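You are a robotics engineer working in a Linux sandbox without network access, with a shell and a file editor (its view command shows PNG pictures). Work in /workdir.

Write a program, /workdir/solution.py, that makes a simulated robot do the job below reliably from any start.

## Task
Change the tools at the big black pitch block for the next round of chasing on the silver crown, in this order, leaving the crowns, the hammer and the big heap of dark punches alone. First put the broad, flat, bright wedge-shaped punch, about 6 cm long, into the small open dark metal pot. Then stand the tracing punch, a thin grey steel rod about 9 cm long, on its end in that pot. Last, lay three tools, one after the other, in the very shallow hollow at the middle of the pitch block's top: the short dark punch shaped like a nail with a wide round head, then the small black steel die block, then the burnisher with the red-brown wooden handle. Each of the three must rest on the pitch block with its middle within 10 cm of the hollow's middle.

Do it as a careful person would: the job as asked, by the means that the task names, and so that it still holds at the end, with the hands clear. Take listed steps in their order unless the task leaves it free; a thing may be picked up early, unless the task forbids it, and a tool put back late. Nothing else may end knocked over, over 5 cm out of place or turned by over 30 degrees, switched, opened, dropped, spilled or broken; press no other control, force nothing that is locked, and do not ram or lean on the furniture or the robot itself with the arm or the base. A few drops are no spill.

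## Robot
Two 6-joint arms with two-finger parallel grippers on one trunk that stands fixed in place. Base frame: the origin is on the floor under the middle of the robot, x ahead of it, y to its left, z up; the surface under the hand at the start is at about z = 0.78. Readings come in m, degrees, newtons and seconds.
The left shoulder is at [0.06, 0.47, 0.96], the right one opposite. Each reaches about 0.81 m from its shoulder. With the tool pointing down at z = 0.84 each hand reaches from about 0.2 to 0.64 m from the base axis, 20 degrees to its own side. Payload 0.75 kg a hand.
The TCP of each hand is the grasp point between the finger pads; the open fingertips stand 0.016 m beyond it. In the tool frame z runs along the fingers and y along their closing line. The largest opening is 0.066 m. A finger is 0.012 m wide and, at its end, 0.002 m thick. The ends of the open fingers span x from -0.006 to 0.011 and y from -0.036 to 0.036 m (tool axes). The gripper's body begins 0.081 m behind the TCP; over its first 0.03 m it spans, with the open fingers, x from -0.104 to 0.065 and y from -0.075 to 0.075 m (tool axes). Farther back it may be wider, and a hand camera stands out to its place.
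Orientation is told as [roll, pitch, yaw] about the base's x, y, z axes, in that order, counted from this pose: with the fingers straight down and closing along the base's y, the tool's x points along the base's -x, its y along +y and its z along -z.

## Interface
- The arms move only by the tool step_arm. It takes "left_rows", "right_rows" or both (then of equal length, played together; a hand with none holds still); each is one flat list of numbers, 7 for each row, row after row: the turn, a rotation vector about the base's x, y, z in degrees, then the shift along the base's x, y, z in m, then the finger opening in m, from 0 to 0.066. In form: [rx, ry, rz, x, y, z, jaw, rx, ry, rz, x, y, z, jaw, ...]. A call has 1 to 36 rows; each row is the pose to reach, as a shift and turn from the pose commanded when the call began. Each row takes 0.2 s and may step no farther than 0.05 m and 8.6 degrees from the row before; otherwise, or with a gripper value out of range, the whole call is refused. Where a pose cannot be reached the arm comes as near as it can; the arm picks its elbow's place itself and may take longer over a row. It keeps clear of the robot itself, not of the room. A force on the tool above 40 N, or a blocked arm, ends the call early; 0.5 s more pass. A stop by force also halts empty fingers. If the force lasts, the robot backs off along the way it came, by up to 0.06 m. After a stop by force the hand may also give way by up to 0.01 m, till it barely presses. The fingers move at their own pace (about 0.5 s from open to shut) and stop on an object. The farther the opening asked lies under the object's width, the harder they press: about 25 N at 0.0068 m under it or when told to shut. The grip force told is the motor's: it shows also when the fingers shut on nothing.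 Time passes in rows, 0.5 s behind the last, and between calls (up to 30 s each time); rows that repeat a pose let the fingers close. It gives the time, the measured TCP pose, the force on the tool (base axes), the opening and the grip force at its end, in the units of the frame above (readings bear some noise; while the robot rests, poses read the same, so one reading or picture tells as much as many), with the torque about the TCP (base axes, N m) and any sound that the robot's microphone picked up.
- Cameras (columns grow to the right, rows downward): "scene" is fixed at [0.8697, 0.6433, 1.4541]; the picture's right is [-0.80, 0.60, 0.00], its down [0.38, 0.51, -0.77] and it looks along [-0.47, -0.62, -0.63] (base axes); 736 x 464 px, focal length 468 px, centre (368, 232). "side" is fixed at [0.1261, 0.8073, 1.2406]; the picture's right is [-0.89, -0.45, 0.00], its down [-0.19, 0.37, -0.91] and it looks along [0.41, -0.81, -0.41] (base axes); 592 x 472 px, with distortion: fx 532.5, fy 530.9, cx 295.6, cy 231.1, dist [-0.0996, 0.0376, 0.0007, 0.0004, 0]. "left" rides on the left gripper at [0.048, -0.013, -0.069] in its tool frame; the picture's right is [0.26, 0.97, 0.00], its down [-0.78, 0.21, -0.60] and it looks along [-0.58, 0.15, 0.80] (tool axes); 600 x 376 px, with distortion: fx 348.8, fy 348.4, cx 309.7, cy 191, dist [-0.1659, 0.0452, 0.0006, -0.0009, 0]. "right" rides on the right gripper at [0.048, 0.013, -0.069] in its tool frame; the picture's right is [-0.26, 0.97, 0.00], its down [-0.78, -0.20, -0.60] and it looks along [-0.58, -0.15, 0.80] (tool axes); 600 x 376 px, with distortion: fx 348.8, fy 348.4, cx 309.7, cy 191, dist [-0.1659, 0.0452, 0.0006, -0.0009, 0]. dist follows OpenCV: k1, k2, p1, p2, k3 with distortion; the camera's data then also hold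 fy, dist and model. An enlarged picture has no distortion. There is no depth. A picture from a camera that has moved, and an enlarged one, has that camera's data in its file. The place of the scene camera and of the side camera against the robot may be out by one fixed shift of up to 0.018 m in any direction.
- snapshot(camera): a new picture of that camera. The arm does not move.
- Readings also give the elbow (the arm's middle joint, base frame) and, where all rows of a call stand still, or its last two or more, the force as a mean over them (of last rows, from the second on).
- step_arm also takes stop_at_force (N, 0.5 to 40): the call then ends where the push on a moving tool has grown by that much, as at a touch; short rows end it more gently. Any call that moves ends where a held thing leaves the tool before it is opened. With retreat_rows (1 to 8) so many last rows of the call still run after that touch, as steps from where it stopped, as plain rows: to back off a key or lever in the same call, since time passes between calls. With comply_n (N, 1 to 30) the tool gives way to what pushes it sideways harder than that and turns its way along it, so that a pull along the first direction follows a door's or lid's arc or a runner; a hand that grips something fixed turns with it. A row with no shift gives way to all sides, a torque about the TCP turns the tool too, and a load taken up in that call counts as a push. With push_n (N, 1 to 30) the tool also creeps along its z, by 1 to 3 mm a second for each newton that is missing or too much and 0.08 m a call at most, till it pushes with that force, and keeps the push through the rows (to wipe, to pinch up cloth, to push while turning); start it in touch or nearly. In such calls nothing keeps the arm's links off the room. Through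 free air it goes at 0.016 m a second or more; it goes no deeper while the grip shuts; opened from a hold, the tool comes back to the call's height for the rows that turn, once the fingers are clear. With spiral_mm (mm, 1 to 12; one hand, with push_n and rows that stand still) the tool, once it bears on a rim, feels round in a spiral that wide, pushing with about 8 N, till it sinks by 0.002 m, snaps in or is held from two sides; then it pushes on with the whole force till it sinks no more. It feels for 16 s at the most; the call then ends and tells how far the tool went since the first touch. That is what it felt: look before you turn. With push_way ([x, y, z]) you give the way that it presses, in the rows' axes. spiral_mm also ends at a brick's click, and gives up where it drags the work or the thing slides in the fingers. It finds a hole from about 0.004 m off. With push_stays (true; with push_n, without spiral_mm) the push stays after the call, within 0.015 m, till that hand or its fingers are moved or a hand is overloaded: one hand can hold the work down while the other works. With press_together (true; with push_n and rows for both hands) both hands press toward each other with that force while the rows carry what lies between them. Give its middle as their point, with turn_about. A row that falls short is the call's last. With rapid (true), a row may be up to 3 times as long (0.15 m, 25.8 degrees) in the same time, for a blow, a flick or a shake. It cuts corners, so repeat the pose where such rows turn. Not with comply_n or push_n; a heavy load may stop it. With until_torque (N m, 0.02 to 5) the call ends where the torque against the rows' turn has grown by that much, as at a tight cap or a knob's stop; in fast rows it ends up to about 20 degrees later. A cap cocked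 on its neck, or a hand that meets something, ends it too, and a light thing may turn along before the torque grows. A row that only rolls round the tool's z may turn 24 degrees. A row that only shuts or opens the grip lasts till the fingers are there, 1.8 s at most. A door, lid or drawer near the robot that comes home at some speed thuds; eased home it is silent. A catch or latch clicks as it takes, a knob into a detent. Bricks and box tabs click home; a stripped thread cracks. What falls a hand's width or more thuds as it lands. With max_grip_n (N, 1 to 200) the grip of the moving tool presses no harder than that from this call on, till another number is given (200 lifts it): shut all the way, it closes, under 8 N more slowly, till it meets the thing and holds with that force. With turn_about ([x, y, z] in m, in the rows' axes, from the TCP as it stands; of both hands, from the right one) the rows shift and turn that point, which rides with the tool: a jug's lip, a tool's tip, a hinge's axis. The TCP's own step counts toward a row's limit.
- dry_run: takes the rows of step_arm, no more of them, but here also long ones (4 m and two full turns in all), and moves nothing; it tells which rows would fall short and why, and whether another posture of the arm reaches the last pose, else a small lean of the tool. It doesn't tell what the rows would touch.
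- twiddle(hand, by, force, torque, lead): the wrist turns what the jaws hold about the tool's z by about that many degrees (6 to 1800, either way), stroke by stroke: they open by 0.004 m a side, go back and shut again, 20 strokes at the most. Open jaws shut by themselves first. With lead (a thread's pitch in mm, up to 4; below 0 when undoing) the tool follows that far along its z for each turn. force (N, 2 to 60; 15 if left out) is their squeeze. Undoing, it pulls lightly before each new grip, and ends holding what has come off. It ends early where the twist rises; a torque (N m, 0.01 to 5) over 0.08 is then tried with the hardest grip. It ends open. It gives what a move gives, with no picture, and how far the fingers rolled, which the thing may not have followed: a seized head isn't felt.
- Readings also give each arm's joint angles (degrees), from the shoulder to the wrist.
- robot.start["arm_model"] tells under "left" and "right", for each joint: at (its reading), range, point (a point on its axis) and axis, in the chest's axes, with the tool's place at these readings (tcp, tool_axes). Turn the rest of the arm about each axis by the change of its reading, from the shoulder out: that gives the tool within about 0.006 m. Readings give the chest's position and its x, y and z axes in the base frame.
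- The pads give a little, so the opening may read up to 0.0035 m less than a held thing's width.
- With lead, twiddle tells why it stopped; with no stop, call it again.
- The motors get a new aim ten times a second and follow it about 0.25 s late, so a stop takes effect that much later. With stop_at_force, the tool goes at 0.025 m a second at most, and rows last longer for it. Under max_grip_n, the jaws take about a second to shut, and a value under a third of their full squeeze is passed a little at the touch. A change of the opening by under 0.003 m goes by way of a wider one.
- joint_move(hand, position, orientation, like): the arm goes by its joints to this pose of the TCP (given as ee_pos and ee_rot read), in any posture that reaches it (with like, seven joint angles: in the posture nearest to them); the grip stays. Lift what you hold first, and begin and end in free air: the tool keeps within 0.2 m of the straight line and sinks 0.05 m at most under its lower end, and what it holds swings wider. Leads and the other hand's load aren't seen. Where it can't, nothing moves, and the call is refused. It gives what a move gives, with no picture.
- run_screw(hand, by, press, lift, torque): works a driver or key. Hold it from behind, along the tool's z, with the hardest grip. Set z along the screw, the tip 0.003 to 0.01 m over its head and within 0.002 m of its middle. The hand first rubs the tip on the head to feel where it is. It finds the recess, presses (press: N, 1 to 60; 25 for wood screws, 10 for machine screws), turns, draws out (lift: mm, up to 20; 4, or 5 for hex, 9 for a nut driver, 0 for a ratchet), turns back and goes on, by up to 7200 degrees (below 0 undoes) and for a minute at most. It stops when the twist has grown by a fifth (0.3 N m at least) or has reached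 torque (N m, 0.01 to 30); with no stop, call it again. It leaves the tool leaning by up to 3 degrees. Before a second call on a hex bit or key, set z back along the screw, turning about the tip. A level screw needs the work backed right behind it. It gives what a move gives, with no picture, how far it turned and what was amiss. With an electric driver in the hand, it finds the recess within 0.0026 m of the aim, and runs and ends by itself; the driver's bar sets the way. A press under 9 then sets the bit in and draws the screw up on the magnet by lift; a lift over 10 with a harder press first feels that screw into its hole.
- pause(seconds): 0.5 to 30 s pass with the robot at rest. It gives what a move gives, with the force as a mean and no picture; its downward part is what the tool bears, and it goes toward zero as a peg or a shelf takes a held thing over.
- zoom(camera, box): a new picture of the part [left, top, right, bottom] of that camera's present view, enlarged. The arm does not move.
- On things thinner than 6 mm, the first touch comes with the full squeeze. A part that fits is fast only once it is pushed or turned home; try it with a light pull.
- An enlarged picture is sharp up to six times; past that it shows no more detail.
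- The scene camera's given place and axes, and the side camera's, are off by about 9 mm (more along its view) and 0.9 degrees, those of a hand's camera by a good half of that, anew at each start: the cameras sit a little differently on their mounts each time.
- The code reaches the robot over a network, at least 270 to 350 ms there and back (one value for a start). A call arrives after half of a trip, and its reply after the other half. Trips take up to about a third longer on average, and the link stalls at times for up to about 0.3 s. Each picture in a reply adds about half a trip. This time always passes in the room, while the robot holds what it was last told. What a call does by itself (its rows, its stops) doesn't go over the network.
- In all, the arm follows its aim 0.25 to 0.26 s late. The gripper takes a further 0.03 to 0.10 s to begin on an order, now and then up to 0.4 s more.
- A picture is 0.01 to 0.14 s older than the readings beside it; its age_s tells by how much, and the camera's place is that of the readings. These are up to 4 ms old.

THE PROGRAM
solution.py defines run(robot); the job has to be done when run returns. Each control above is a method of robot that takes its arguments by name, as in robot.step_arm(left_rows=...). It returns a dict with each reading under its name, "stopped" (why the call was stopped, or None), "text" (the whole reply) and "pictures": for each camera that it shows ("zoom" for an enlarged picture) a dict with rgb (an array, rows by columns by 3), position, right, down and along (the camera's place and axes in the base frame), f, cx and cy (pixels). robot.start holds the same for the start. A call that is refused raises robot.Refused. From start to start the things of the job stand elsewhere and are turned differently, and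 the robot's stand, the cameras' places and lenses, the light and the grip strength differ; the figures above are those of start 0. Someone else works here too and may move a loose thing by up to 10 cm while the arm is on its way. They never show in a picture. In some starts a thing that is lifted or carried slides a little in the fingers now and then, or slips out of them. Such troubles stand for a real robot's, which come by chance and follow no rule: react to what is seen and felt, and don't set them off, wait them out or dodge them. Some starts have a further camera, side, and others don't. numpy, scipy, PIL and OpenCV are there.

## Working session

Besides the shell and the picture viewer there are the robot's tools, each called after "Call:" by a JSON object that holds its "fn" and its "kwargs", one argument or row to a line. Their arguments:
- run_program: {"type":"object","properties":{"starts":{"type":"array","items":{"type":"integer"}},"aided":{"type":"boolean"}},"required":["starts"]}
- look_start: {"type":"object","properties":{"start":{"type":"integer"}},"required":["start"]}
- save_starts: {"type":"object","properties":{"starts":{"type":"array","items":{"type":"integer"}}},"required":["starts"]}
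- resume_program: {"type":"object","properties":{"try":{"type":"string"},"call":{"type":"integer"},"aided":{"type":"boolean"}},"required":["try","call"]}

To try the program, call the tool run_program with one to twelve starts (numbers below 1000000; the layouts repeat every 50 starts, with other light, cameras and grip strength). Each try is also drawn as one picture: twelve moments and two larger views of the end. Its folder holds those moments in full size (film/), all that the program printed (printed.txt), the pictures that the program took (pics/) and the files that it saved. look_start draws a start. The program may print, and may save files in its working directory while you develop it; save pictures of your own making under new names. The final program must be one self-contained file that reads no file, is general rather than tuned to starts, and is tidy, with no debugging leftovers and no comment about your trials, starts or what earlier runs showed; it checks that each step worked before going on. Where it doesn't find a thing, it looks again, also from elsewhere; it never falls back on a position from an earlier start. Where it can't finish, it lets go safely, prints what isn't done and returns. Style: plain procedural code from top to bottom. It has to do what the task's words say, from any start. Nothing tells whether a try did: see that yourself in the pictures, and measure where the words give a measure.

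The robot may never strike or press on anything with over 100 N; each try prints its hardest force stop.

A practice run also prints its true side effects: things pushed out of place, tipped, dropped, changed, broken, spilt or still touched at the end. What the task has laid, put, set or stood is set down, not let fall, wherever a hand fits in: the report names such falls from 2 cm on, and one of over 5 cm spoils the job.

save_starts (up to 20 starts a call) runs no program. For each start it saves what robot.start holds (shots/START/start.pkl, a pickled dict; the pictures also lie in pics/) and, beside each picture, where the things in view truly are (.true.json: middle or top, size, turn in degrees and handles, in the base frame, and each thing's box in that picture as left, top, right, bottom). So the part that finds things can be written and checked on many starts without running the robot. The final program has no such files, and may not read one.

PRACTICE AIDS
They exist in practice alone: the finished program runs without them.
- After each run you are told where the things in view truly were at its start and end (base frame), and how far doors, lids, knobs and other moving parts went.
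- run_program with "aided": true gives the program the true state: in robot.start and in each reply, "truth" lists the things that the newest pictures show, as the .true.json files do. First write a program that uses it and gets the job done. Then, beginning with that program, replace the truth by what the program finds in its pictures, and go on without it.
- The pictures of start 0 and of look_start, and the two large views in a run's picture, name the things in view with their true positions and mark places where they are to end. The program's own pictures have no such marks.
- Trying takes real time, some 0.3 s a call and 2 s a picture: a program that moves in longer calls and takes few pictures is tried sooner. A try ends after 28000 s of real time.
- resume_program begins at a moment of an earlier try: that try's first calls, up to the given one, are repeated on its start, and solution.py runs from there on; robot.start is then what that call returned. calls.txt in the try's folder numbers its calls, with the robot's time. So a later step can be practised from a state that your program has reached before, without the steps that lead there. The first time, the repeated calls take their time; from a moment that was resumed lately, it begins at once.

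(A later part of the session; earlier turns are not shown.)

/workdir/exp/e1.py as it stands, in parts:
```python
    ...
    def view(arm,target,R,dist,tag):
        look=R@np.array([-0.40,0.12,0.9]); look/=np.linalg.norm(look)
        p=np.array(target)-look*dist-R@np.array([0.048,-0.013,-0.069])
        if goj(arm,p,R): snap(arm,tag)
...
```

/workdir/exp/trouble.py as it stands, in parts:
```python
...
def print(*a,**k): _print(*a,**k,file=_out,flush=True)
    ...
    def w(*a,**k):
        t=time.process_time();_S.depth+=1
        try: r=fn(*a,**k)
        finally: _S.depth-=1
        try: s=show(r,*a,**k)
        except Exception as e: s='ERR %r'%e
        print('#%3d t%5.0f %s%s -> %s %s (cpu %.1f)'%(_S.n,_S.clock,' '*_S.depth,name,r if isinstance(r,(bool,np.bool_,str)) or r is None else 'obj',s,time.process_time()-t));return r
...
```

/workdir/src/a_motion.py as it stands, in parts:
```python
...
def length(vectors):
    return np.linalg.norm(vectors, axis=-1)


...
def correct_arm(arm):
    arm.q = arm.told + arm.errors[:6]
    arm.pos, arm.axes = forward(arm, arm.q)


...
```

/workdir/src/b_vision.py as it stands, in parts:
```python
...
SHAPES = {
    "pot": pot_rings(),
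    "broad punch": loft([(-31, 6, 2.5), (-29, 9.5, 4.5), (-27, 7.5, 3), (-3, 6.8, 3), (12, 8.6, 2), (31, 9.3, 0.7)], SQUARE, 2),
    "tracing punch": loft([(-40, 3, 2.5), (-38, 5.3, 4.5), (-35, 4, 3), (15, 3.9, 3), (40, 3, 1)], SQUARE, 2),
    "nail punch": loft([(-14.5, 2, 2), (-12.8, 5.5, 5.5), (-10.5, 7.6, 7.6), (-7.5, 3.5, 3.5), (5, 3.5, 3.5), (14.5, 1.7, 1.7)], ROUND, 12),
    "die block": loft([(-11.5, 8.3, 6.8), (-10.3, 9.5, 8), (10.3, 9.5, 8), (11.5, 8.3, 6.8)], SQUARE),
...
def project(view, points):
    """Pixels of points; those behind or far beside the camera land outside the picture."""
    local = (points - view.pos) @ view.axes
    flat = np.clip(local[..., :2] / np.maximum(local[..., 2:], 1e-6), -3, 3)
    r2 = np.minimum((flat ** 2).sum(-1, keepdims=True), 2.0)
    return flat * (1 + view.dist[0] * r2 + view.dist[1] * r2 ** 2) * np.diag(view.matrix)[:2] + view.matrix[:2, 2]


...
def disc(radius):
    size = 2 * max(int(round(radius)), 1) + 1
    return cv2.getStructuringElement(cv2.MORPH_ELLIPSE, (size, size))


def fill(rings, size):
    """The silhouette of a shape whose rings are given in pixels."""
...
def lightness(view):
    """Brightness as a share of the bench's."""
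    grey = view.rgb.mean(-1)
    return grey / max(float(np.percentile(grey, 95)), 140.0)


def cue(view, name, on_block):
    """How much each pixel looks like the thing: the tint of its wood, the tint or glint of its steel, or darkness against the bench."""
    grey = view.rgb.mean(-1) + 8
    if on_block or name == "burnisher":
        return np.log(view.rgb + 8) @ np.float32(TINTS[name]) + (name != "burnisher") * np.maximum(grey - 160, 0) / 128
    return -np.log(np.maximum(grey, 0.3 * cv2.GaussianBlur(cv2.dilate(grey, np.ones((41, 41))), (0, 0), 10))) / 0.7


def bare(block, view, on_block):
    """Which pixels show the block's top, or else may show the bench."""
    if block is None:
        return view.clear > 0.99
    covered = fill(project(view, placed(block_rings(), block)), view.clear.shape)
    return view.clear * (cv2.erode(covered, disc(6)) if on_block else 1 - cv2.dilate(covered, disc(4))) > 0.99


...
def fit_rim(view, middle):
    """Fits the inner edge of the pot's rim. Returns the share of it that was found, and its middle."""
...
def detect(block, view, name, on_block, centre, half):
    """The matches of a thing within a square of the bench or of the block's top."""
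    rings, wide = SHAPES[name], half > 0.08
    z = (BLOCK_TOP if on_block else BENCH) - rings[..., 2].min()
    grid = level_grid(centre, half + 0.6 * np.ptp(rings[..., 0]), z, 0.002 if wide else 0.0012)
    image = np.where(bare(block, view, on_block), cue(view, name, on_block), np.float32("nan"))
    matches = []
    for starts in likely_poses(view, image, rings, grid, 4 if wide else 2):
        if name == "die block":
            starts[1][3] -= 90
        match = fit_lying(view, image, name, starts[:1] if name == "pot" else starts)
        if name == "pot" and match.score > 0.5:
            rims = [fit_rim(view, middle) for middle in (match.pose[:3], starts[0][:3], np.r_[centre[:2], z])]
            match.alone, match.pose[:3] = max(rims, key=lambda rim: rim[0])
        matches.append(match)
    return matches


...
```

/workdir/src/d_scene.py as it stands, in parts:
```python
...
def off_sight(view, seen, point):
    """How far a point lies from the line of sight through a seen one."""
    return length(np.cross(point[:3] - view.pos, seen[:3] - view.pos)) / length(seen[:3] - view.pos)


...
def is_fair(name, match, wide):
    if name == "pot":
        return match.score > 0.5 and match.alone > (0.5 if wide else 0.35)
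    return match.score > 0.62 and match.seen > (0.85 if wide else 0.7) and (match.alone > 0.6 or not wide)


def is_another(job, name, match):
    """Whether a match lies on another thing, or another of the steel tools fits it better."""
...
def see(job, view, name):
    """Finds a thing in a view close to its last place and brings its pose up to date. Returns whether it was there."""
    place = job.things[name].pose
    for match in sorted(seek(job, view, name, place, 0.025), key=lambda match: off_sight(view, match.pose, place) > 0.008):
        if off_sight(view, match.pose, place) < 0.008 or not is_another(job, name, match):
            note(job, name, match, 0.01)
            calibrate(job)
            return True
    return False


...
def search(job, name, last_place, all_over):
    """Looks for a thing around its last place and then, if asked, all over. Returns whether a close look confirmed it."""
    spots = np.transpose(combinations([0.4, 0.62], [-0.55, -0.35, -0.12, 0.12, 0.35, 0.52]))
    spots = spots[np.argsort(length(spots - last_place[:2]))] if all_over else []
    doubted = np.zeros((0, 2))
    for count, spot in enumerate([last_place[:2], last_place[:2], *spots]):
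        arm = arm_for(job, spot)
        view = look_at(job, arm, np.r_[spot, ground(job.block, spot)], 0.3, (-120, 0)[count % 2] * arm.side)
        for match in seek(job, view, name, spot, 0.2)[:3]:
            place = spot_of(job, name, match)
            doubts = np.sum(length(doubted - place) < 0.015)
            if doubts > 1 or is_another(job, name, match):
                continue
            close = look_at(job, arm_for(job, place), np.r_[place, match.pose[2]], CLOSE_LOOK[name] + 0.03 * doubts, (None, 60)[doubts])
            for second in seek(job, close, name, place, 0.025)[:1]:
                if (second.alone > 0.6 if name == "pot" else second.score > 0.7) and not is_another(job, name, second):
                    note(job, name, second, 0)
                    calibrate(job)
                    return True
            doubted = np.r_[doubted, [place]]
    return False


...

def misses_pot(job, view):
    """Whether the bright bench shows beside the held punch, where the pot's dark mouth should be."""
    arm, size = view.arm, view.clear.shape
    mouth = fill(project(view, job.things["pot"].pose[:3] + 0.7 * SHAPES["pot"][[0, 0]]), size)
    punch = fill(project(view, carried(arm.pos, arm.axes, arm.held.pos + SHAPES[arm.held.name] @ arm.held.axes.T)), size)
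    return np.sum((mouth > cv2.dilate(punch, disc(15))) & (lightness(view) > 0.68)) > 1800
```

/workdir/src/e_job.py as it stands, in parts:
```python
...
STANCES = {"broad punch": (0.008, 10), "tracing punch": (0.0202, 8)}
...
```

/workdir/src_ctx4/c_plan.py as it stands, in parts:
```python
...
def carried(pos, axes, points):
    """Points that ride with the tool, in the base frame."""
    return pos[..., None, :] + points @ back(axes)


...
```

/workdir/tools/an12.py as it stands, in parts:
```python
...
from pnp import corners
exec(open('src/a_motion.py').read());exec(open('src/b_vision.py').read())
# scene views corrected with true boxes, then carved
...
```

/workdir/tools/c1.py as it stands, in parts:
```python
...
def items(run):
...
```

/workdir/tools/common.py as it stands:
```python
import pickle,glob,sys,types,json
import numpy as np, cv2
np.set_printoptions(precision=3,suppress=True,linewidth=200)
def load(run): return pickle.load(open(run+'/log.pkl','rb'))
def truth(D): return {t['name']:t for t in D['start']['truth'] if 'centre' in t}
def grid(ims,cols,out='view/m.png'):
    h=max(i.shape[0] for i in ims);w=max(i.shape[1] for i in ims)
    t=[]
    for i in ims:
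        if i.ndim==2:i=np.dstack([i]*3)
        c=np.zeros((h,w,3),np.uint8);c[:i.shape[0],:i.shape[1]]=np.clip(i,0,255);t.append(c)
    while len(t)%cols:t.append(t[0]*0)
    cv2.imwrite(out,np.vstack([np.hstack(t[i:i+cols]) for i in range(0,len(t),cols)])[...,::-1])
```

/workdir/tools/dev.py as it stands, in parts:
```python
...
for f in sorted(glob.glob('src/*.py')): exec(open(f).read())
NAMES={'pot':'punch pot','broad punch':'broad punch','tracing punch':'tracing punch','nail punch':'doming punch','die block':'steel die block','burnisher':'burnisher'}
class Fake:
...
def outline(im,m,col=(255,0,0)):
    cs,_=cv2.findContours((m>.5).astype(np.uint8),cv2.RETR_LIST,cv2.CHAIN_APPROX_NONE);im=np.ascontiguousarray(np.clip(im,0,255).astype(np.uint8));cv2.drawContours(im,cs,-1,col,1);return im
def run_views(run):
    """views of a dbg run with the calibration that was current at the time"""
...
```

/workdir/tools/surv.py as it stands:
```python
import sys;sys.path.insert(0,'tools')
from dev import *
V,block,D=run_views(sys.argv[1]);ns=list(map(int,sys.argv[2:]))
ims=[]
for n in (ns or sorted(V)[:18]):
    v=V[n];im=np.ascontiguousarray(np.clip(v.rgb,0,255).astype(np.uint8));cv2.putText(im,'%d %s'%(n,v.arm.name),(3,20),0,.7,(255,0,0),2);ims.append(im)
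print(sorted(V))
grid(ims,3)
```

```bash
cd /workdir && tail -n +9 runs/030_start212/trace.txt | grep -v INHAND | cut -c1-200 | head -75
```

```text
# 42 t   84 plan_pick -> obj broad punch left cost 1.2 tilt 30 head -89 y.z 0.00 x.z -0.50 (cpu 0.1)
# 44 t  116 see -> True broad punch [426.8  78.5 853.6 -89.4] sc 0.79 0.79 0.89 | true [430.  80. 854.] y-90 t2 #44 (cpu 0.4)
# 44 t  116 plan_pick -> obj broad punch left cost 1.2 tilt 30 head -89 y.z 0.00 x.z -0.50 (cpu 0.1)
   SIM moved broad punch [-27.2  15.3   0. ]
# 46 t  120  lies_still -> True broad punch [399.6  93.8 853.6 -95.7] sc  | true [430.  80. 854.] y-90 t2 #46 (cpu 0.2)
# 56 t  132  feel_down -> True aim [401.6 119.  867.7] miss [1.6 0.1 2. ] tilt 30 head -89 y.z 0.00 x.z -0.50 (cpu 0.0)
# 59 t  138 grasp -> False broad punch w 34.1 (cpu 0.3)
# 59 t  138 plan_pick -> obj broad punch left cost 1.2 tilt 30 head -96 y.z 0.00 x.z -0.50 (cpu 0.2)
# 61 t  143 see -> True broad punch [426.8  78.  854.7 -90.1] sc 0.83 | true [430.  80. 854.] y-90 t2 #61 (cpu 1.5)
# 61 t  143 plan_pick -> obj broad punch left cost 1.2 tilt 30 head -90 y.z 0.00 x.z -0.50 (cpu 0.1)
# 63 t  149  lies_still -> True broad punch [426.8  78.  854.7 -90.1] sc 0.83 | true [430.  80. 854.] y-90 t2 #63 (cpu 0.2)
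# 73 t  161  feel_down -> True aim [426.9 103.3 868.9] miss [-0.1  0.3  1.4] tilt 30 head -90 y.z 0.00 x.z -0.50 (cpu 0.0)
# 75 t  165 grasp -> True broad punch w 15.4 held [426.4  79.  891.2] y-90 t1 | true [429.  80. 890.] y-93 t2 #75 (cpu 0.3)
# 76 t  172  carry -> True aim [624.8 461.5 951. ] miss [-0.6 -0.3 -1.7] w 15.4 held [630.3 453.7 921. ] y130 t78 | true [636. 454. 917.] y123 t79 #76 (cpu 0.0)
# 77 t  172  see -> True pot [686.3 384.6 835.3 122.8] sc 0.74 0.73 0.71 | true [690. 382. 807.] y-146 t0 #77 (cpu 0.4)
   SIM moved pot [-62.   44.6   0. ]
# 78 t  175  carry -> True aim [620.2 434.2 911.1] miss [ 0.6  2.6 -2.5] w 15.4 held [627.1 429.4 880.3] y130 t78 | true [632. 429. 877.] y122 t79 #78 (cpu 0.0)
# 90 t  188  feel_down -> True aim [626.6 426.5 843.1] miss [ 4.5 -0.  -1.2] tilt 48 head -50 y.z -0.00 x.z 0.74 held [637.6 419.  813.7] y130 t78 | true [641. 419. 811.] y126 t77 #90 (cpu 0.0)
# 93 t  192  let_go -> None  (cpu 0.0)
# 95 t  194   see -> True pot [661.  415.4 834.9  51.7] sc 0.73 | true [690. 382. 807.] y-146 t0 #95 (cpu 0.6)
# 95 t  194  head_shows -> True  (cpu 0.7)
# 95 t  194 put_in_pot -> True  (cpu 1.2)
# 95 t  194 plan_pick -> obj tracing punch left cost 2.0 tilt 42 head -89 y.z 0.00 x.z -0.67 (cpu 0.3)
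# 97 t  200 see -> True tracing punch [388.8 -40.6 855.6 -89.2] sc 0.75 0.70 0.88 | true [390. -40. 854.] y-90 t2 #97 (cpu 0.7)
# 97 t  200 plan_pick -> obj tracing punch left cost 2.0 tilt 42 head -89 y.z 0.00 x.z -0.67 (cpu 0.3)
   SIM moved tracing punch [ 90.3 -34.5   0. ]
# 99 t  207  lies_still -> True tracing punch [479.2 -75.1 855.6 -84.1] sc  | true [390. -40. 854.] y-90 t2 #99 (cpu 0.3)
#114 t  225  feel_down -> True aim [476.8 -44.6 869. ] miss [ 6.7  0.8 -3.4] tilt 42 head -89 y.z 0.00 x.z -0.67 (cpu 0.0)
   STOP 115 stopped in row 1 (left hand): the force on the tool passed its limit at 40 N (the readings are from after the stop); the commanded pose is now the measured one
The left arm stopped: stopped in row 1 (left hand): the force on the tool passed its limit at 40 N (the readings are from after the stop); the commanded pose is now the measured one
#118 t  231 grasp -> False tracing punch w 26.1 (cpu 0.4)
#118 t  231 plan_pick -> obj tracing punch left cost 2.0 tilt 42 head -84 y.z 0.00 x.z -0.67 (cpu 0.2)
#120 t  236 see -> False tracing punch [479.2 -75.1 855.6 -84.1] sc  | true [390. -40. 854.] y-90 t2 #120 (cpu 0.3)
#125 t  252 search -> True tracing punch [389.1 -37.4 854.  -89.2] sc 0.86 | true [390. -40. 854.] y-90 t2 #125 (cpu 2.7)
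#125 t  252 plan_pick -> obj tracing punch left cost 2.0 tilt 42 head -89 y.z 0.00 x.z -0.67 (cpu 0.2)
#128 t  261 see -> True tracing punch [390.4 -39.4 853.6 -89.1] sc 0.86 0.88 | true [390. -40. 854.] y-90 t2 #128 (cpu 0.5)
#128 t  261 plan_pick -> obj tracing punch left cost 2.0 tilt 42 head -89 y.z 0.00 x.z -0.67 (cpu 0.2)
#130 t  267  lies_still -> True tracing punch [390.4 -39.4 853.6 -89.1] sc 0.86 0.88 | true [390. -40. 854.] y-90 t2 #130 (cpu 0.3)
#140 t  280  feel_down -> True aim [390.   -8.7 867. ] miss [ 0.5 -1.   3.3] tilt 42 head -89 y.z 0.00 x.z -0.67 (cpu 0.0)
#142 t  284 grasp -> True tracing punch w 7.9 held [392.6 -36.7 893.6] y-89 t0 | true [392. -39. 894.] y-92 t3 #142 (cpu 0.3)
#143 t  291  carry -> True aim [592.  503.8 939.7] miss [ 0.   0.4 -4.4] w 7.8 held [604.7 489.3 907.4] y-48 t84 | true [611. 486. 901.] y-44 t97 #143 (cpu 0.0)
#144 t  291  see -> True pot [687.3 387.  835.1 105.8] sc 0.79 | true [690. 382. 807.] y-146 t0 #144 (cpu 0.5)
#145 t  294  carry -> True aim [618.6 472.6 939.9] miss [-3.9  1.1 -5.9] w 7.9 held [627.1 458.5 906.1] y-56 t84 | true [632. 455. 900.] y-51 t97 #145 (cpu 0.0)
#146 t  294  see -> True pot [686.8 386.9 835.1 140.5] sc 0.79 0.73 | true [690. 382. 807.] y-146 t0 #146 (cpu 0.5)
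   SIM moved pot [  7.7 -89.9   0. ]
#147 t  298  carry -> True aim [671.7 324.2 919.4] miss [ 0.2  0.8 -3.9] w 7.9 held [684.4 310.1 887.6] y-51 t84 | true [688. 307. 882.] y-46 t97 #147 (cpu 0.0)
#157 t  309  feel_down -> True aim [665.3 331.9 851.4] miss [0.2 0.7 1.5] tilt 54 head -50 y.z -0.00 x.z 0.81 held [678.2 317.6 825.2] y-54 t84 | true [682. 314. 820.] y-48 t98 #157 (cpu 0.0)
#160 t  314  carry -> True aim [625.8 382.7 939.9] miss [ 1.3  1.6 -7.1] w 7.8 held [639.6 369.4 904.9] y-52 t85 | true [645. 366. 899.] y-47 t99 #160 (cpu 0.0)
#161 t  314  see -> False pot [694.5 297.1 835.1 141.6] sc  | true [690. 382. 807.] y-146 t0 #161 (cpu 0.3)
#167 t  328  search -> True pot [686.9 388.2 835.1 149.3] sc 0.74 | true [690. 382. 807.] y-146 t0 #167 (cpu 2.3)
#168 t  333  carry -> True aim [618.2 473.7 939.9] miss [-1.6  1.  -2. ] w 7.9 held [629.2 459.8 910. ] y-50 t84 | true [635. 455. 905.] y-49 t99 #168 (cpu 0.0)
#169 t  333  see -> True pot [687.  387.4 835.4 149.5] sc 0.74 0.75 | true [690. 382. 807.] y-146 t0 #169 (cpu 0.8)
#170 t  336  carry -> True aim [664.2 414.6 919.7] miss [ 0.5 -0.3 -3.2] w 7.9 held [677.2 399.5 888.6] y-49 t85 | true [683. 395. 884.] y-48 t99 #170 (cpu 0.0)
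#181 t  349  feel_down -> True aim [657.7 422.3 851.7] miss [4.1 2.3 3.7] tilt 54 head -50 y.z -0.00 x.z 0.81 held [674.9 409.5 827.9] y-49 t83 | true [680. 404. 823.] y-52 t101 #181 (cpu 0.0)
#183 t  353  let_go -> None  (cpu 0.0)
#185 t  354   see -> True pot [ 686.6  388.1  835.  -168.6] sc 0.74 0.75 0.76 | true [690. 383. 807.] y-145 t0 #185 (cpu 0.5)
#185 t  354  head_shows -> True  (cpu 0.5)
#185 t  354 put_in_pot -> True  (cpu 5.3)
#185 t  354 plan_pick -> obj nail punch left cost 0.5 tilt 24 head -52 y.z 0.00 x.z -0.41 (cpu 0.3)
#187 t  359 see -> True nail punch [434.8 323.3 784.9 -42.5] sc 0.84 0.84 0.81 | true [437. 321. 785.] y-44 t12 #187 (cpu 0.5)
#187 t  359 plan_pick -> obj nail punch left cost 0.8 tilt 18 head -42 y.z 0.00 x.z -0.31 (cpu 0.3)
   SIM moved nail punch [ 8.1 47.5  0. ]
#189 t  365  lies_still -> True nail punch [442.  370.3 785.1 -38.6] sc  | true [437. 321. 785.] y-44 t12 #189 (cpu 0.5)
#198 t  376  feel_down -> True aim [441.8 370.5 797.3] miss [-1.1  0.   1.1] tilt 18 head -42 y.z 0.00 x.z -0.31 (cpu 0.0)
#201 t  382 grasp -> False nail punch w 27.9 (cpu 0.6)
#201 t  382 plan_pick -> obj nail punch left cost 0.8 tilt 18 head -39 y.z 0.00 x.z -0.31 (cpu 0.4)
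#203 t  385 see -> True nail punch [435.4 322.  785.2 -46.7] sc 0.68 | true [437. 321. 785.] y-44 t12 #203 (cpu 0.6)
#203 t  385 plan_pick -> obj nail punch left cost 0.7 tilt 24 head -47 y.z 0.00 x.z -0.41 (cpu 0.2)
#205 t  390  lies_still -> True nail punch [435.1 322.3 784.9 -42.3] sc 0.68 0.86 | true [437. 321. 785.] y-44 t12 #205 (cpu 0.5)
#215 t  402  feel_down -> True aim [433.9 323.7 797.3] miss [ 3.7 -1.4  1.7] tilt 24 head -47 y.z 0.00 x.z -0.41 (cpu 0.0)
#217 t  406 grasp -> True nail punch w 7.0 held [435.7 323.9 825.7] y-47 t1 | true [439. 323. 825.] y-48 t14 #217 (cpu 0.6)
#218 t  410  carry -> True aim [503.2  11.1 912.4] miss [-1.5  2.7 -3. ] w 7.0 held [500.3  15.2 895.3] y-45 t1 | true [501.  14. 895.] y-47 t14 #218 (cpu 0.0)
#232 t  426  feel_down -> True aim [503.2  11.1 862.4] miss [ 0.4  0.7 -0.9] tilt 24 head -45 y.z -0.00 x.z -0.41 held [502.4  13.1 847.4] y-45 t0 | true [503.  11. 848.] y-46 t11 #232 (cpu 0.0)
#234 t  430  let_go -> None  (cpu 0.0)
#236 t  434  see -> True nail punch [503.2  14.  848.8 -46.6] sc 0.86 | true [503.  12. 847.] y-47 t10 #236 (cpu 1.0)
```

```bash
cd /workdir && python - <<'E'
import sys;sys.path.insert(0,'tools')
from dev import *
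V,block,D=run_views('030_start212');print([n for n in sorted(V) if 70<n<190])
E
python tools/surv.py 030_start212 77 91 95 158 161 185 >/dev/null
```

```text
[77, 91, 95, 97, 99, 120, 123, 125, 128, 130, 144, 146, 158, 161, 163, 165, 167, 169, 185, 187, 189]
```

View /workdir/view/m.png

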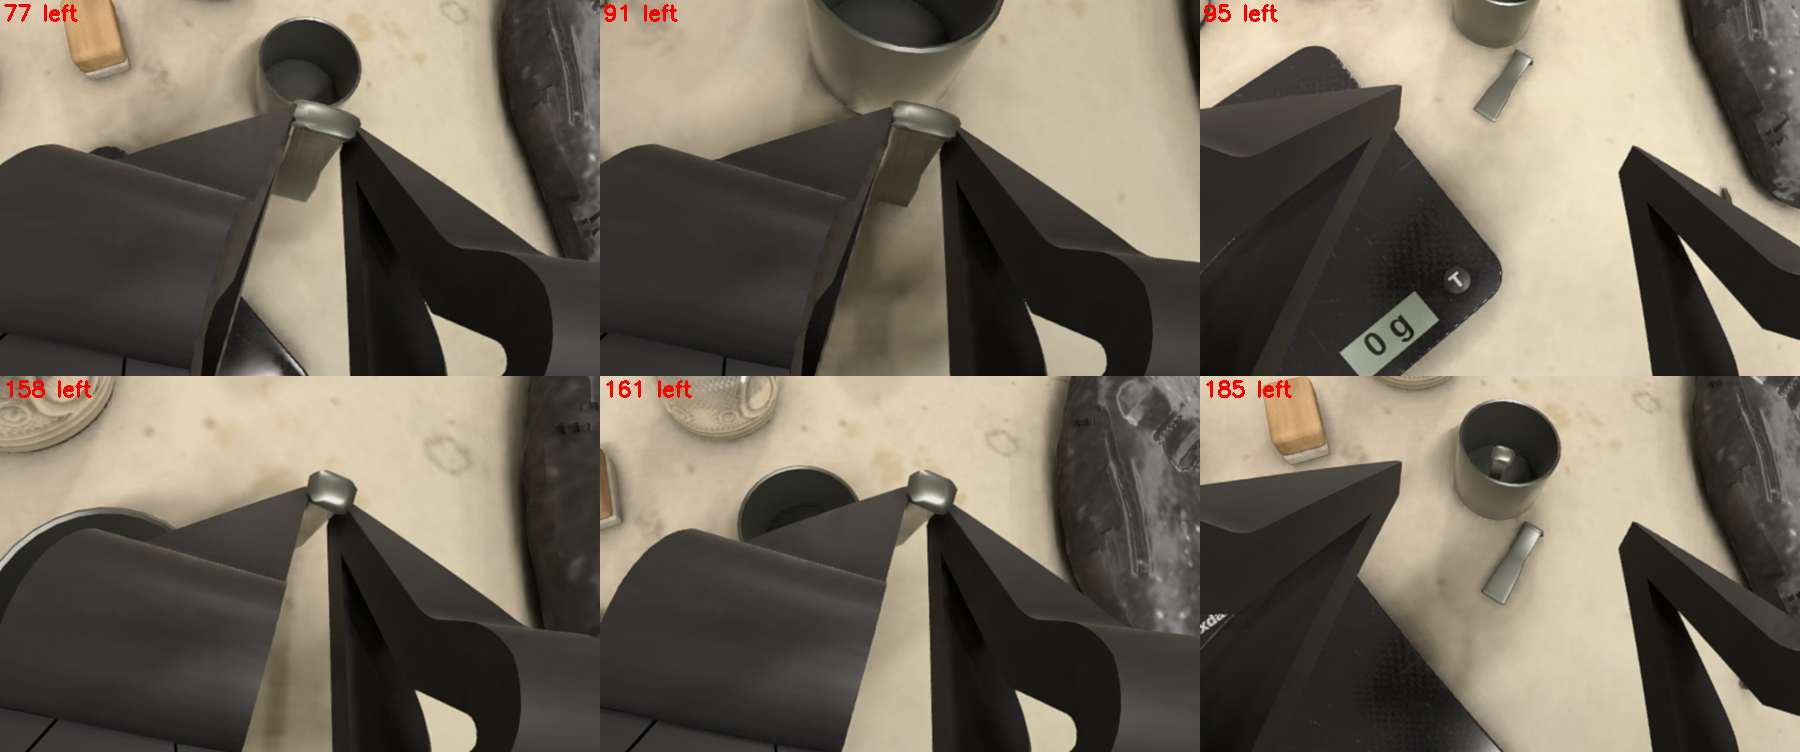

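```bash
cd /workdir && cat > tools/mp.py <<'E'
import sys;sys.path.insert(0,'tools')
from dev import *
import os
ims=[]
for run in [r for r in sorted(os.listdir('runs')) if r[:3] in sys.argv[1:]]:
    V,block,D=run_views(run)
    for n,v in V.items():
        a=v.arm;t=v.truth.get('punch pot')
        if not a.held or a.held.name not in('broad punch','tracing punch'): continue
        a.told=v.told;correct_arm(a)
        if a.pos[2]>.875: continue
        pts=carried(a.pos,a.axes,a.held.pos+SHAPES[a.held.name]@a.held.axes.T);size=v.clear.shape
        tip=pts[-1].mean(0);w=pts[0].mean(0)-tip;w[2]=0;w/=length(w)
        pot=np.r_[(tip-w*STANCES[a.held.name][0])[:2],.835]
        mouth=fill(project(v,pot+.7*SHAPES['pot'][[0,0]]),size);punch=fill(project(v,pts),size)
        reg=(mouth>cv2.dilate(punch,disc(15)));L=lightness(v);warm=np.log((v.rgb[...,0]+8)/(v.rgb[...,2]+8))
        bench=np.median(warm[L>.9]) if (L>.9).any() else 0
        print(run,n,a.held.name[:5],reg.sum(),[int(np.sum(reg&(L>x))) for x in(.4,.45,.5,.55,.6,.68)],'warm',[int(np.sum(reg&(L>.4)&(warm>bench*x))) for x in(.8,1,1.2)],round(float(bench),2))
        im=outline(v.rgb,reg);cv2.putText(im,run[-3:]+' %d'%n,(3,20),0,.7,(255,0,0),2);ims.append(im)
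grid(ims[:16],4)
E
python tools/mp.py 026 027 029 030
```

```text
027_start200 75 broad 16750 [912, 460, 79, 0, 0, 0] warm [52, 0, 0] 0.15
027_start200 110 traci 8484 [0, 0, 0, 0, 0, 0] warm [0, 0, 0] 0.1
027_start203 74 broad 12741 [260, 1, 0, 0, 0, 0] warm [2, 0, 0] 0.14
027_start203 110 traci 7497 [0, 0, 0, 0, 0, 0] warm [0, 0, 0] 0.14
027_start204 72 broad 12450 [0, 0, 0, 0, 0, 0] warm [0, 0, 0] 0.19
027_start204 106 traci 7235 [0, 0, 0, 0, 0, 0] warm [0, 0, 0] 0.19
027_start205 72 broad 14927 [1863, 1565, 1308, 1032, 752, 343] warm [0, 0, 0] 0.17
027_start205 107 traci 15083 [376, 54, 0, 0, 0, 0] warm [0, 0, 0] 0.15
027_start208 73 broad 16061 [1736, 1526, 1356, 1173, 972, 681] warm [0, 0, 0] 0.18
027_start208 108 traci 8020 [0, 0, 0, 0, 0, 0] warm [0, 0, 0] 0.17
027_start216 74 broad 13471 [1617, 1156, 720, 353, 11, 0] warm [8, 0, 0] 0.12
027_start216 107 traci 6688 [0, 0, 0, 0, 0, 0] warm [0, 0, 0] 0.11
029_start211 76 broad 15762 [0, 0, 0, 0, 0, 0] warm [0, 0, 0] 0.21
029_start211 125 traci 10676 [0, 0, 0, 0, 0, 0] warm [0, 0, 0] 0.21
030_start212 91 broad 15339 [4869, 4425, 3654, 2875, 2056, 733] warm [4859, 4710, 3039] 0.21
030_start212 158 traci 7569 [7569, 7569, 7569, 7569, 7569, 7569] warm [7569, 2728, 304] 0.21
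```

View /workdir/view/m.png

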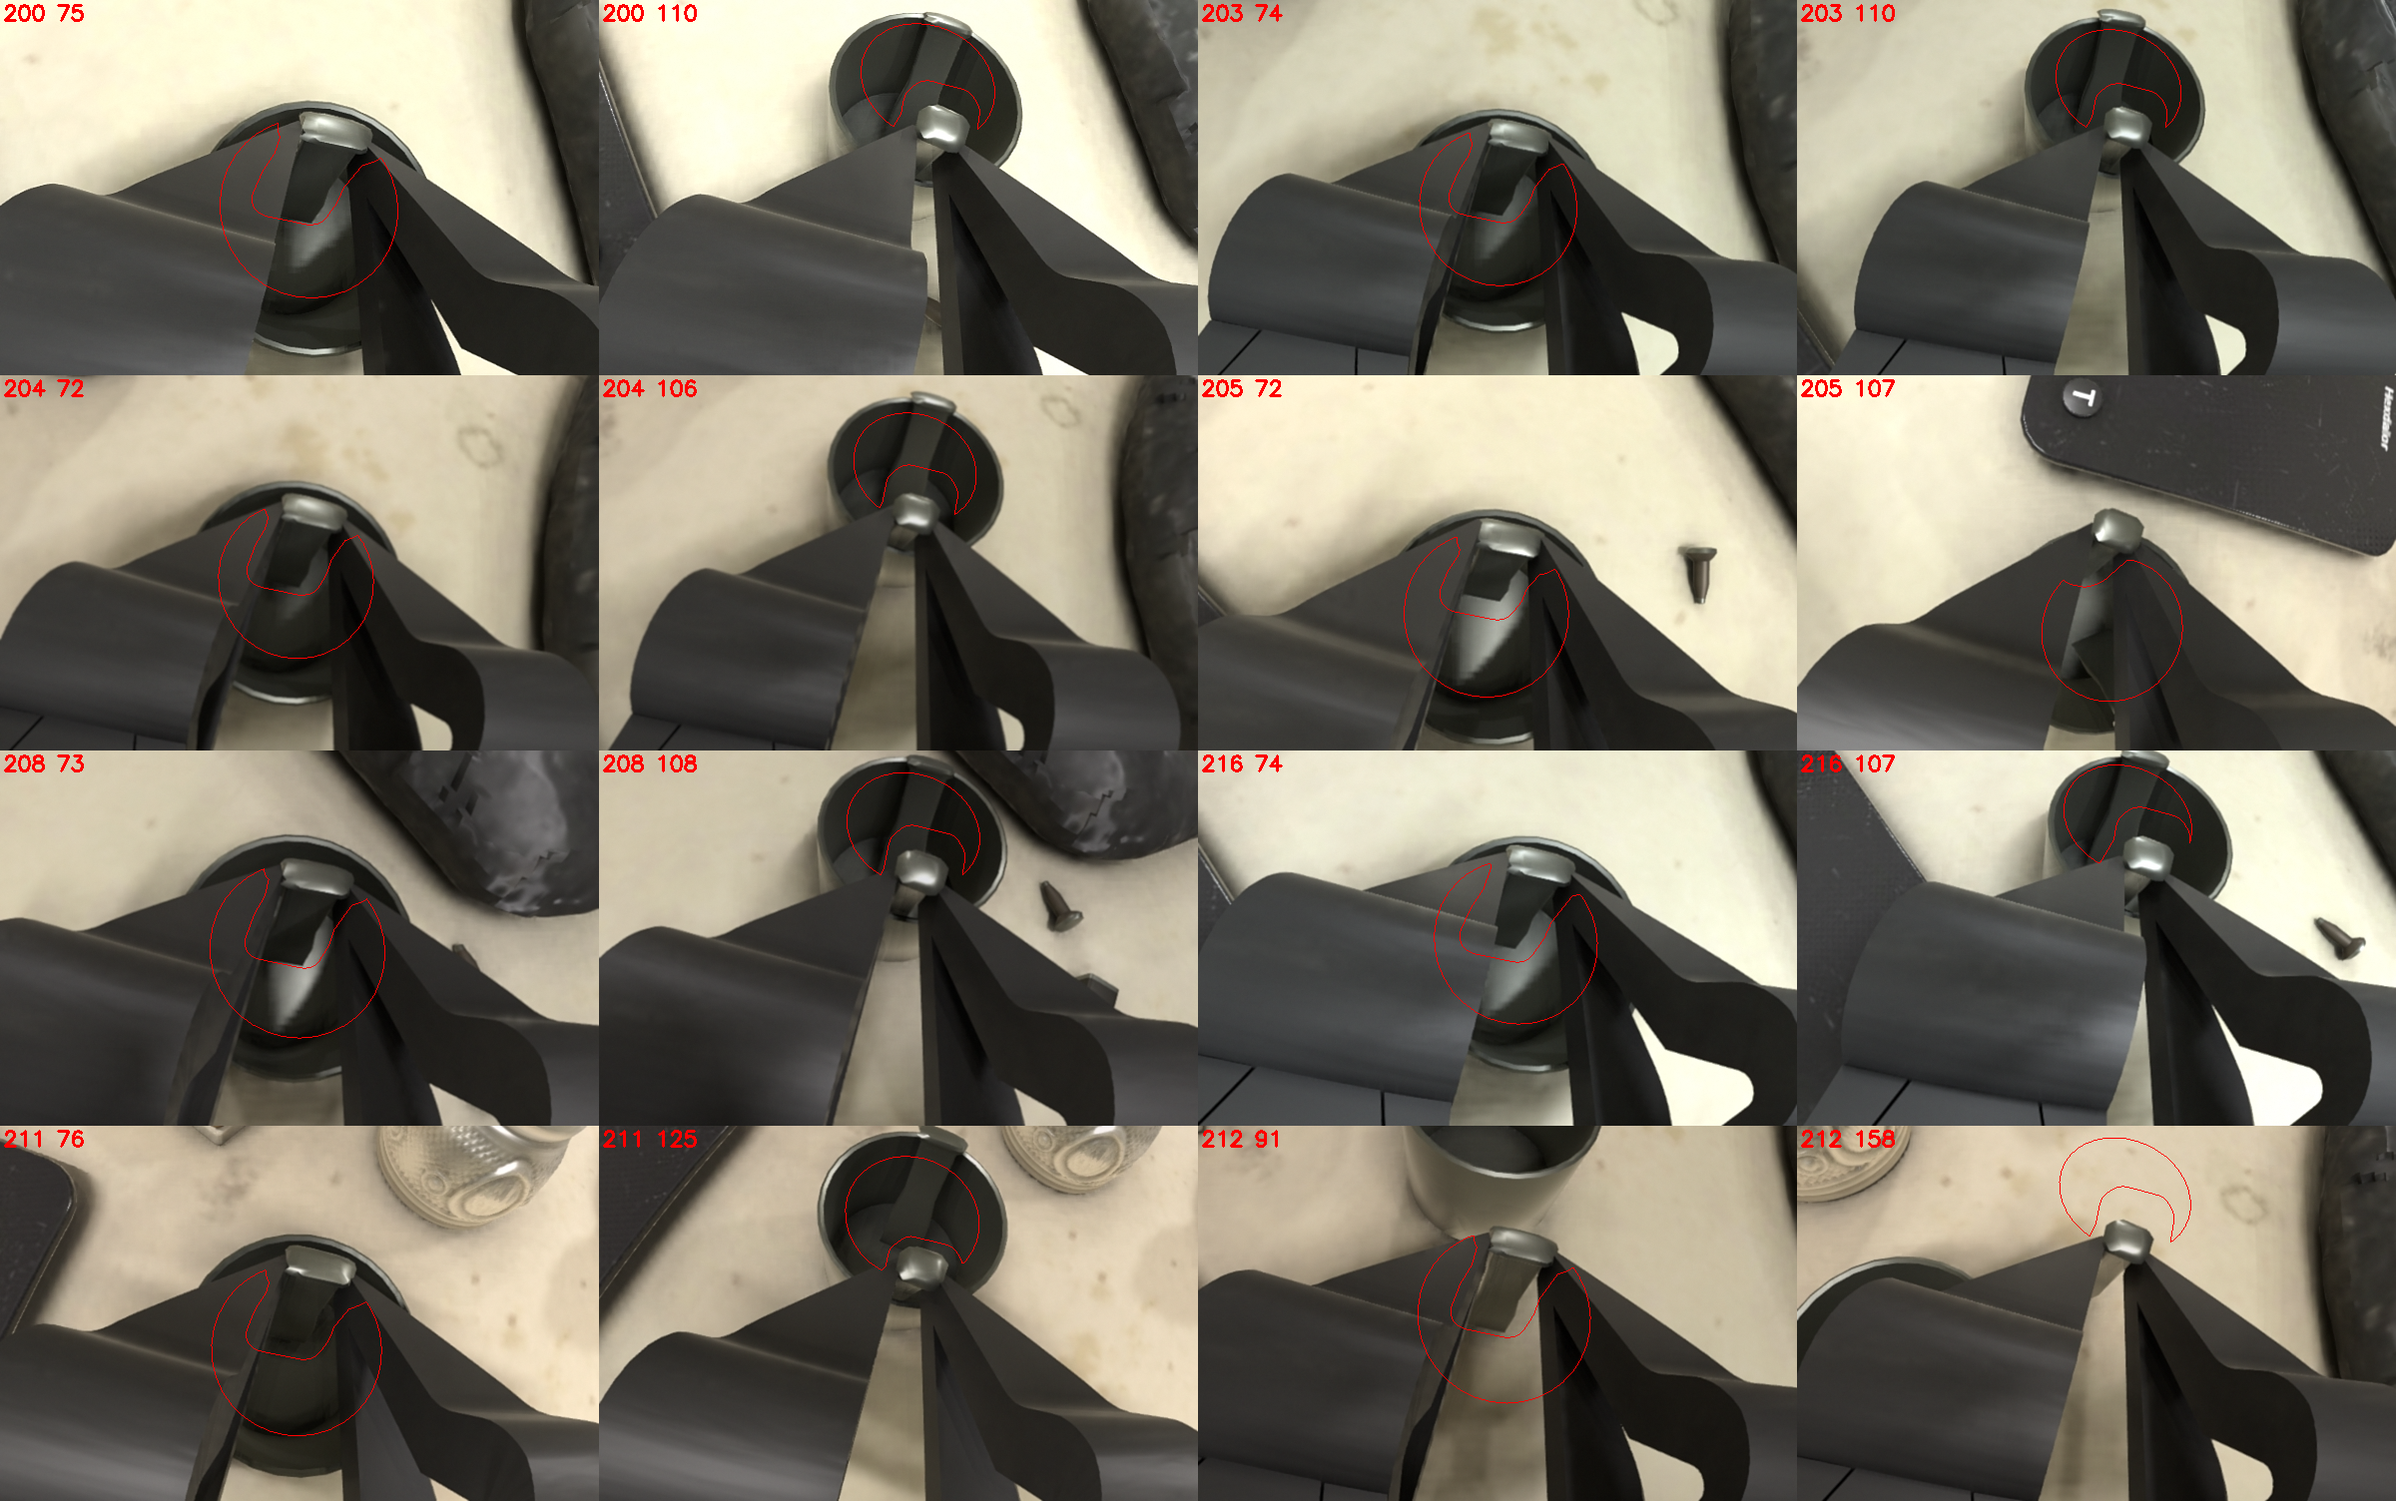

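```bash
cd /workdir && cat > tools/pv.py <<'E'
import sys;sys.path.insert(0,'tools')
from dev import *
import os
for run in [r for r in sorted(os.listdir('runs')) if r[:3] in sys.argv[1:]]:
    V,block,D=run_views(run);out=[]
    job=SimpleNamespace(block=block,things={},potted={})
    for n,v in V.items():
        t=v.truth.get('punch pot')
        if n<43 or not t: continue
        c=np.array(t['centre']);c[2]=.835;px=project(v,c)
        if length(c-v.pos)>.27 or length(c-v.pos)<.15 or not(200<px[0]<420 and 20<px[1]<300): continue
        ms=detect(block,v,'pot',False,c,.025)
        out.append('%d%s:'%(n,'L' if v.arm.held else '')+','.join('%.2f/%.2f'%(m.score,m.alone) for m in ms if m.score>.5))
    print(run,' '.join(out))
V,block,D=run_views('030_start212');print([(m.pose,m.score,m.alone,m.seen) for m in detect(block,V[95],'pot',False,np.array([.624,.429,.835]),.025)])
E
python tools/pv.py 027 029 030
```

```text
027_start200 60L:0.74/0.76 62L: 79:0.75/0.72 97L:0.76/0.74 99L: 114:0.77/0.78
027_start203 60L:0.73/0.83 62L: 78:0.75/0.88 97L:0.74/0.84 99L: 114:0.76/0.90
027_start204 60L:0.71/0.63 62L: 76:0.76/0.77 94L:0.72/0.68 96L: 110:0.77/0.81
027_start205 60L:0.66/0.89 62L: 76:0.65/0.88 94L:0.50/0.87 96L: 111: 113:0.70/0.84
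027_start208 60L:0.66/0.82 62L: 77:0.66/0.82 95L:0.60/0.70 97L: 112:0.67/0.79
027_start216 61L:0.75/0.66 63L: 78:0.72/0.89 94L:0.74/0.62 96L: 111:0.75/0.90
029_start211 62L:0.71/0.89 65L:0.71/0.90 80:0.68/0.96 111L:0.80/0.76 114L:0.67/0.96 129:0.65/0.93
030_start212 77L:0.71/0.79 146L:0.73/0.84 161L: 163L: 167L:0.75/0.66 169L:0.74/0.68 185:0.76/0.87
[(array([ 0.679,  0.395,  0.8  , 67.052]), np.float64(0.7335630287175458), np.float64(0.5111111111111111), np.float64(0.494199535962877))]
```

```bash
cd /workdir && python - <<'E'
p='src/d_scene.py';s=open(p).read()
s=s.replace('''        return match.score > 0.5 and match.alone > (0.5 if wide else 0.35)
    return match.score > 0.62 and match.seen > (0.85 if wide else 0.7) and (match.alone > 0.6 or not wide)
''','''        return match.score + match.alone > 1.05 and match.alone > (0.5 if wide else 0.35)
    return match.score > 0.62 and match.seen > (0.85 if wide else 0.7) and (match.alone > 0.6 or not wide)


def is_sure(job, name, match):
    """Whether a close match is good enough to show a thing at a new place."""
    return (match.alone > 0.6 if name == "pot" else match.score > 0.7) and not is_another(job, name, match)
''')
s=s.replace('''if off_sight(view, match.pose, place) < 0.008 or not is_another(job, name, match):''','''if off_sight(view, match.pose, place) < 0.008 or is_sure(job, name, match):''')
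s=s.replace('''if (second.alone > 0.6 if name == "pot" else second.score > 0.7) and not is_another(job, name, second):''','''if is_sure(job, name, second):''')
old=s[s.index('def misses_pot('):]
new='''def misses_pot(job, view):
    """Whether the bench's warm colour shows beside the held punch, where the pot's grey mouth should be."""
    arm, size = view.arm, view.clear.shape
    mouth = fill(project(view, job.things["pot"].pose[:3] + 0.7 * SHAPES["pot"][[0, 0]]), size)
    punch = fill(project(view, carried(arm.pos, arm.axes, arm.held.pos + SHAPES[arm.held.name] @ arm.held.axes.T)), size)
    light, warmth = lightness(view), np.log((view.rgb[..., 0] + 8) / (view.rgb[..., 2] + 8))
    bench = (light > 0.4) & (warmth > 0.8 * np.median(warmth[light >= np.percentile(light, 85)]))
    return np.sum((mouth > cv2.dilate(punch, disc(15))) & bench) > 1500
'''
s=s.replace(old,new);open(p,'w').write(s)
p='src/b_vision.py';s=open(p).read()
s=s.replace('''        if name == "pot" and match.score > 0.5:
            rims''','''        if name == "pot":
            rims''')
open(p,'w').write(s)
E
grep -n 'rims' src/b_vision.py; sed -n 1,40p tools/t2.py; python tools/pv.py 027 | head -4
```

```text
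263:            rims = [fit_rim(view, middle) for middle in (match.pose[:3], starts[0][:3], np.r_[centre[:2], z])]
264:            match.alone, match.pose[:3] = max(rims, key=lambda rim: rim[0])
exec(open('tools/dev.py').read())
np.set_printoptions(precision=1)
def replay(run):
    global look_at
    D=load(run);rb=Fake(D['start']);it=iter([l for l in D['log'] if l['kind']=='snap'])
    job=SimpleNamespace(arms=[make_arm(rb,'left'),make_arm(rb,'right')],block=None,things={},records=[],potted={},lost_at={},specks=np.zeros((0,3)),views=[])
    def look_at(job,arm,*a):
        l=next(it);assert l['h']==arm.name;v=make_view(arm,l['pic']);job.views.append(v);return v
    survey(job)
    T=truth(D);hol=np.array([t['top'] for t in D['start']['truth'] if t['name']=='pitch block hollow'][0])
    return job,T,hol
def one(run):
    t=time.time();job,T,hol=replay(run)
    out='%s %.0fs block %s specks %s\n'%(run,time.time()-t,(job.block-np.r_[hol[:2],0,0])*[1000,1000,0,1],(job.specks-hol).round(3).tolist()[:6])
    for n in SHAPES:
        if n not in job.things: out+='   %s MISSING\n'%n;continue
        th=job.things[n];c=np.r_[T[NAMES[n]]['centre'],T[NAMES[n]]['yaw']]
        if n=='pot':c[2]=.835
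        e=(th.pose-c)*[1000,1000,1000,1];e[3]=(e[3]+180)%360-180 if n not in('pot','die block') else (e[3]+45)%90-45
        out+='   %-14s %s %s\n'%(n,e,[int(s.score*100) for s in th.sightings])
    for a in job.arms:a.robot=None
    pickle.dump((job,T,hol),open(run+'/job.pkl','wb'))
    return out
if __name__=='__main__':
    import multiprocessing as mp;cv2.setNumThreads(1)
    runs=sys.argv[1:] or sorted(glob.glob('runs/009_*')+glob.glob('runs/010_*'))
    with mp.Pool(2) as p:
        for o in p.imap(one,runs): print(o,end='')
027_start200 60L:0.74/0.76 62L: 79:0.75/0.72 97L:0.76/0.74 99L: 114:0.77/0.78
027_start203 60L:0.73/0.83 62L: 78:0.75/0.88 97L:0.74/0.84 99L: 114:0.76/0.90
027_start204 60L:0.71/0.63 62L: 76:0.76/0.77 94L:0.72/0.68 96L: 110:0.77/0.81
027_start205 60L:0.66/0.89 62L: 76:0.65/0.88 94L:0.50/0.87 96L: 111: 113:0.70/0.84
```

```bash
cd /workdir && python - <<'E'
import sys;sys.path.insert(0,'tools')
from dev import *
V,block,D=run_views('027_start205');ims=[]
for n in (94,111):
    v=V[n];c=np.array(v.truth['punch pot']['centre']);c[2]=.835
    ms=detect(block,v,'pot',False,c,.025);print(n,[(m.pose,m.score,m.alone) for m in ms],fit_rim(v,c))
    ims+=[v.rgb,(cue(v,'pot',False)+7.5)*120*bare(block,v,False)]
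grid(ims,2)
E
```

```text
94 [(array([ 0.567,  0.442,  0.833, 56.209]), np.float64(0.503416121006012), np.float64(0.8666666666666667))] (np.float64(0.8666666666666667), array([0.567, 0.442, 0.833]))
111 [(array([  0.566,   0.442,   0.834, 128.929]), np.float64(0.48293182413460223), np.float64(0.8222222222222222))] (np.float64(0.8222222222222222), array([0.566, 0.442, 0.834]))
```

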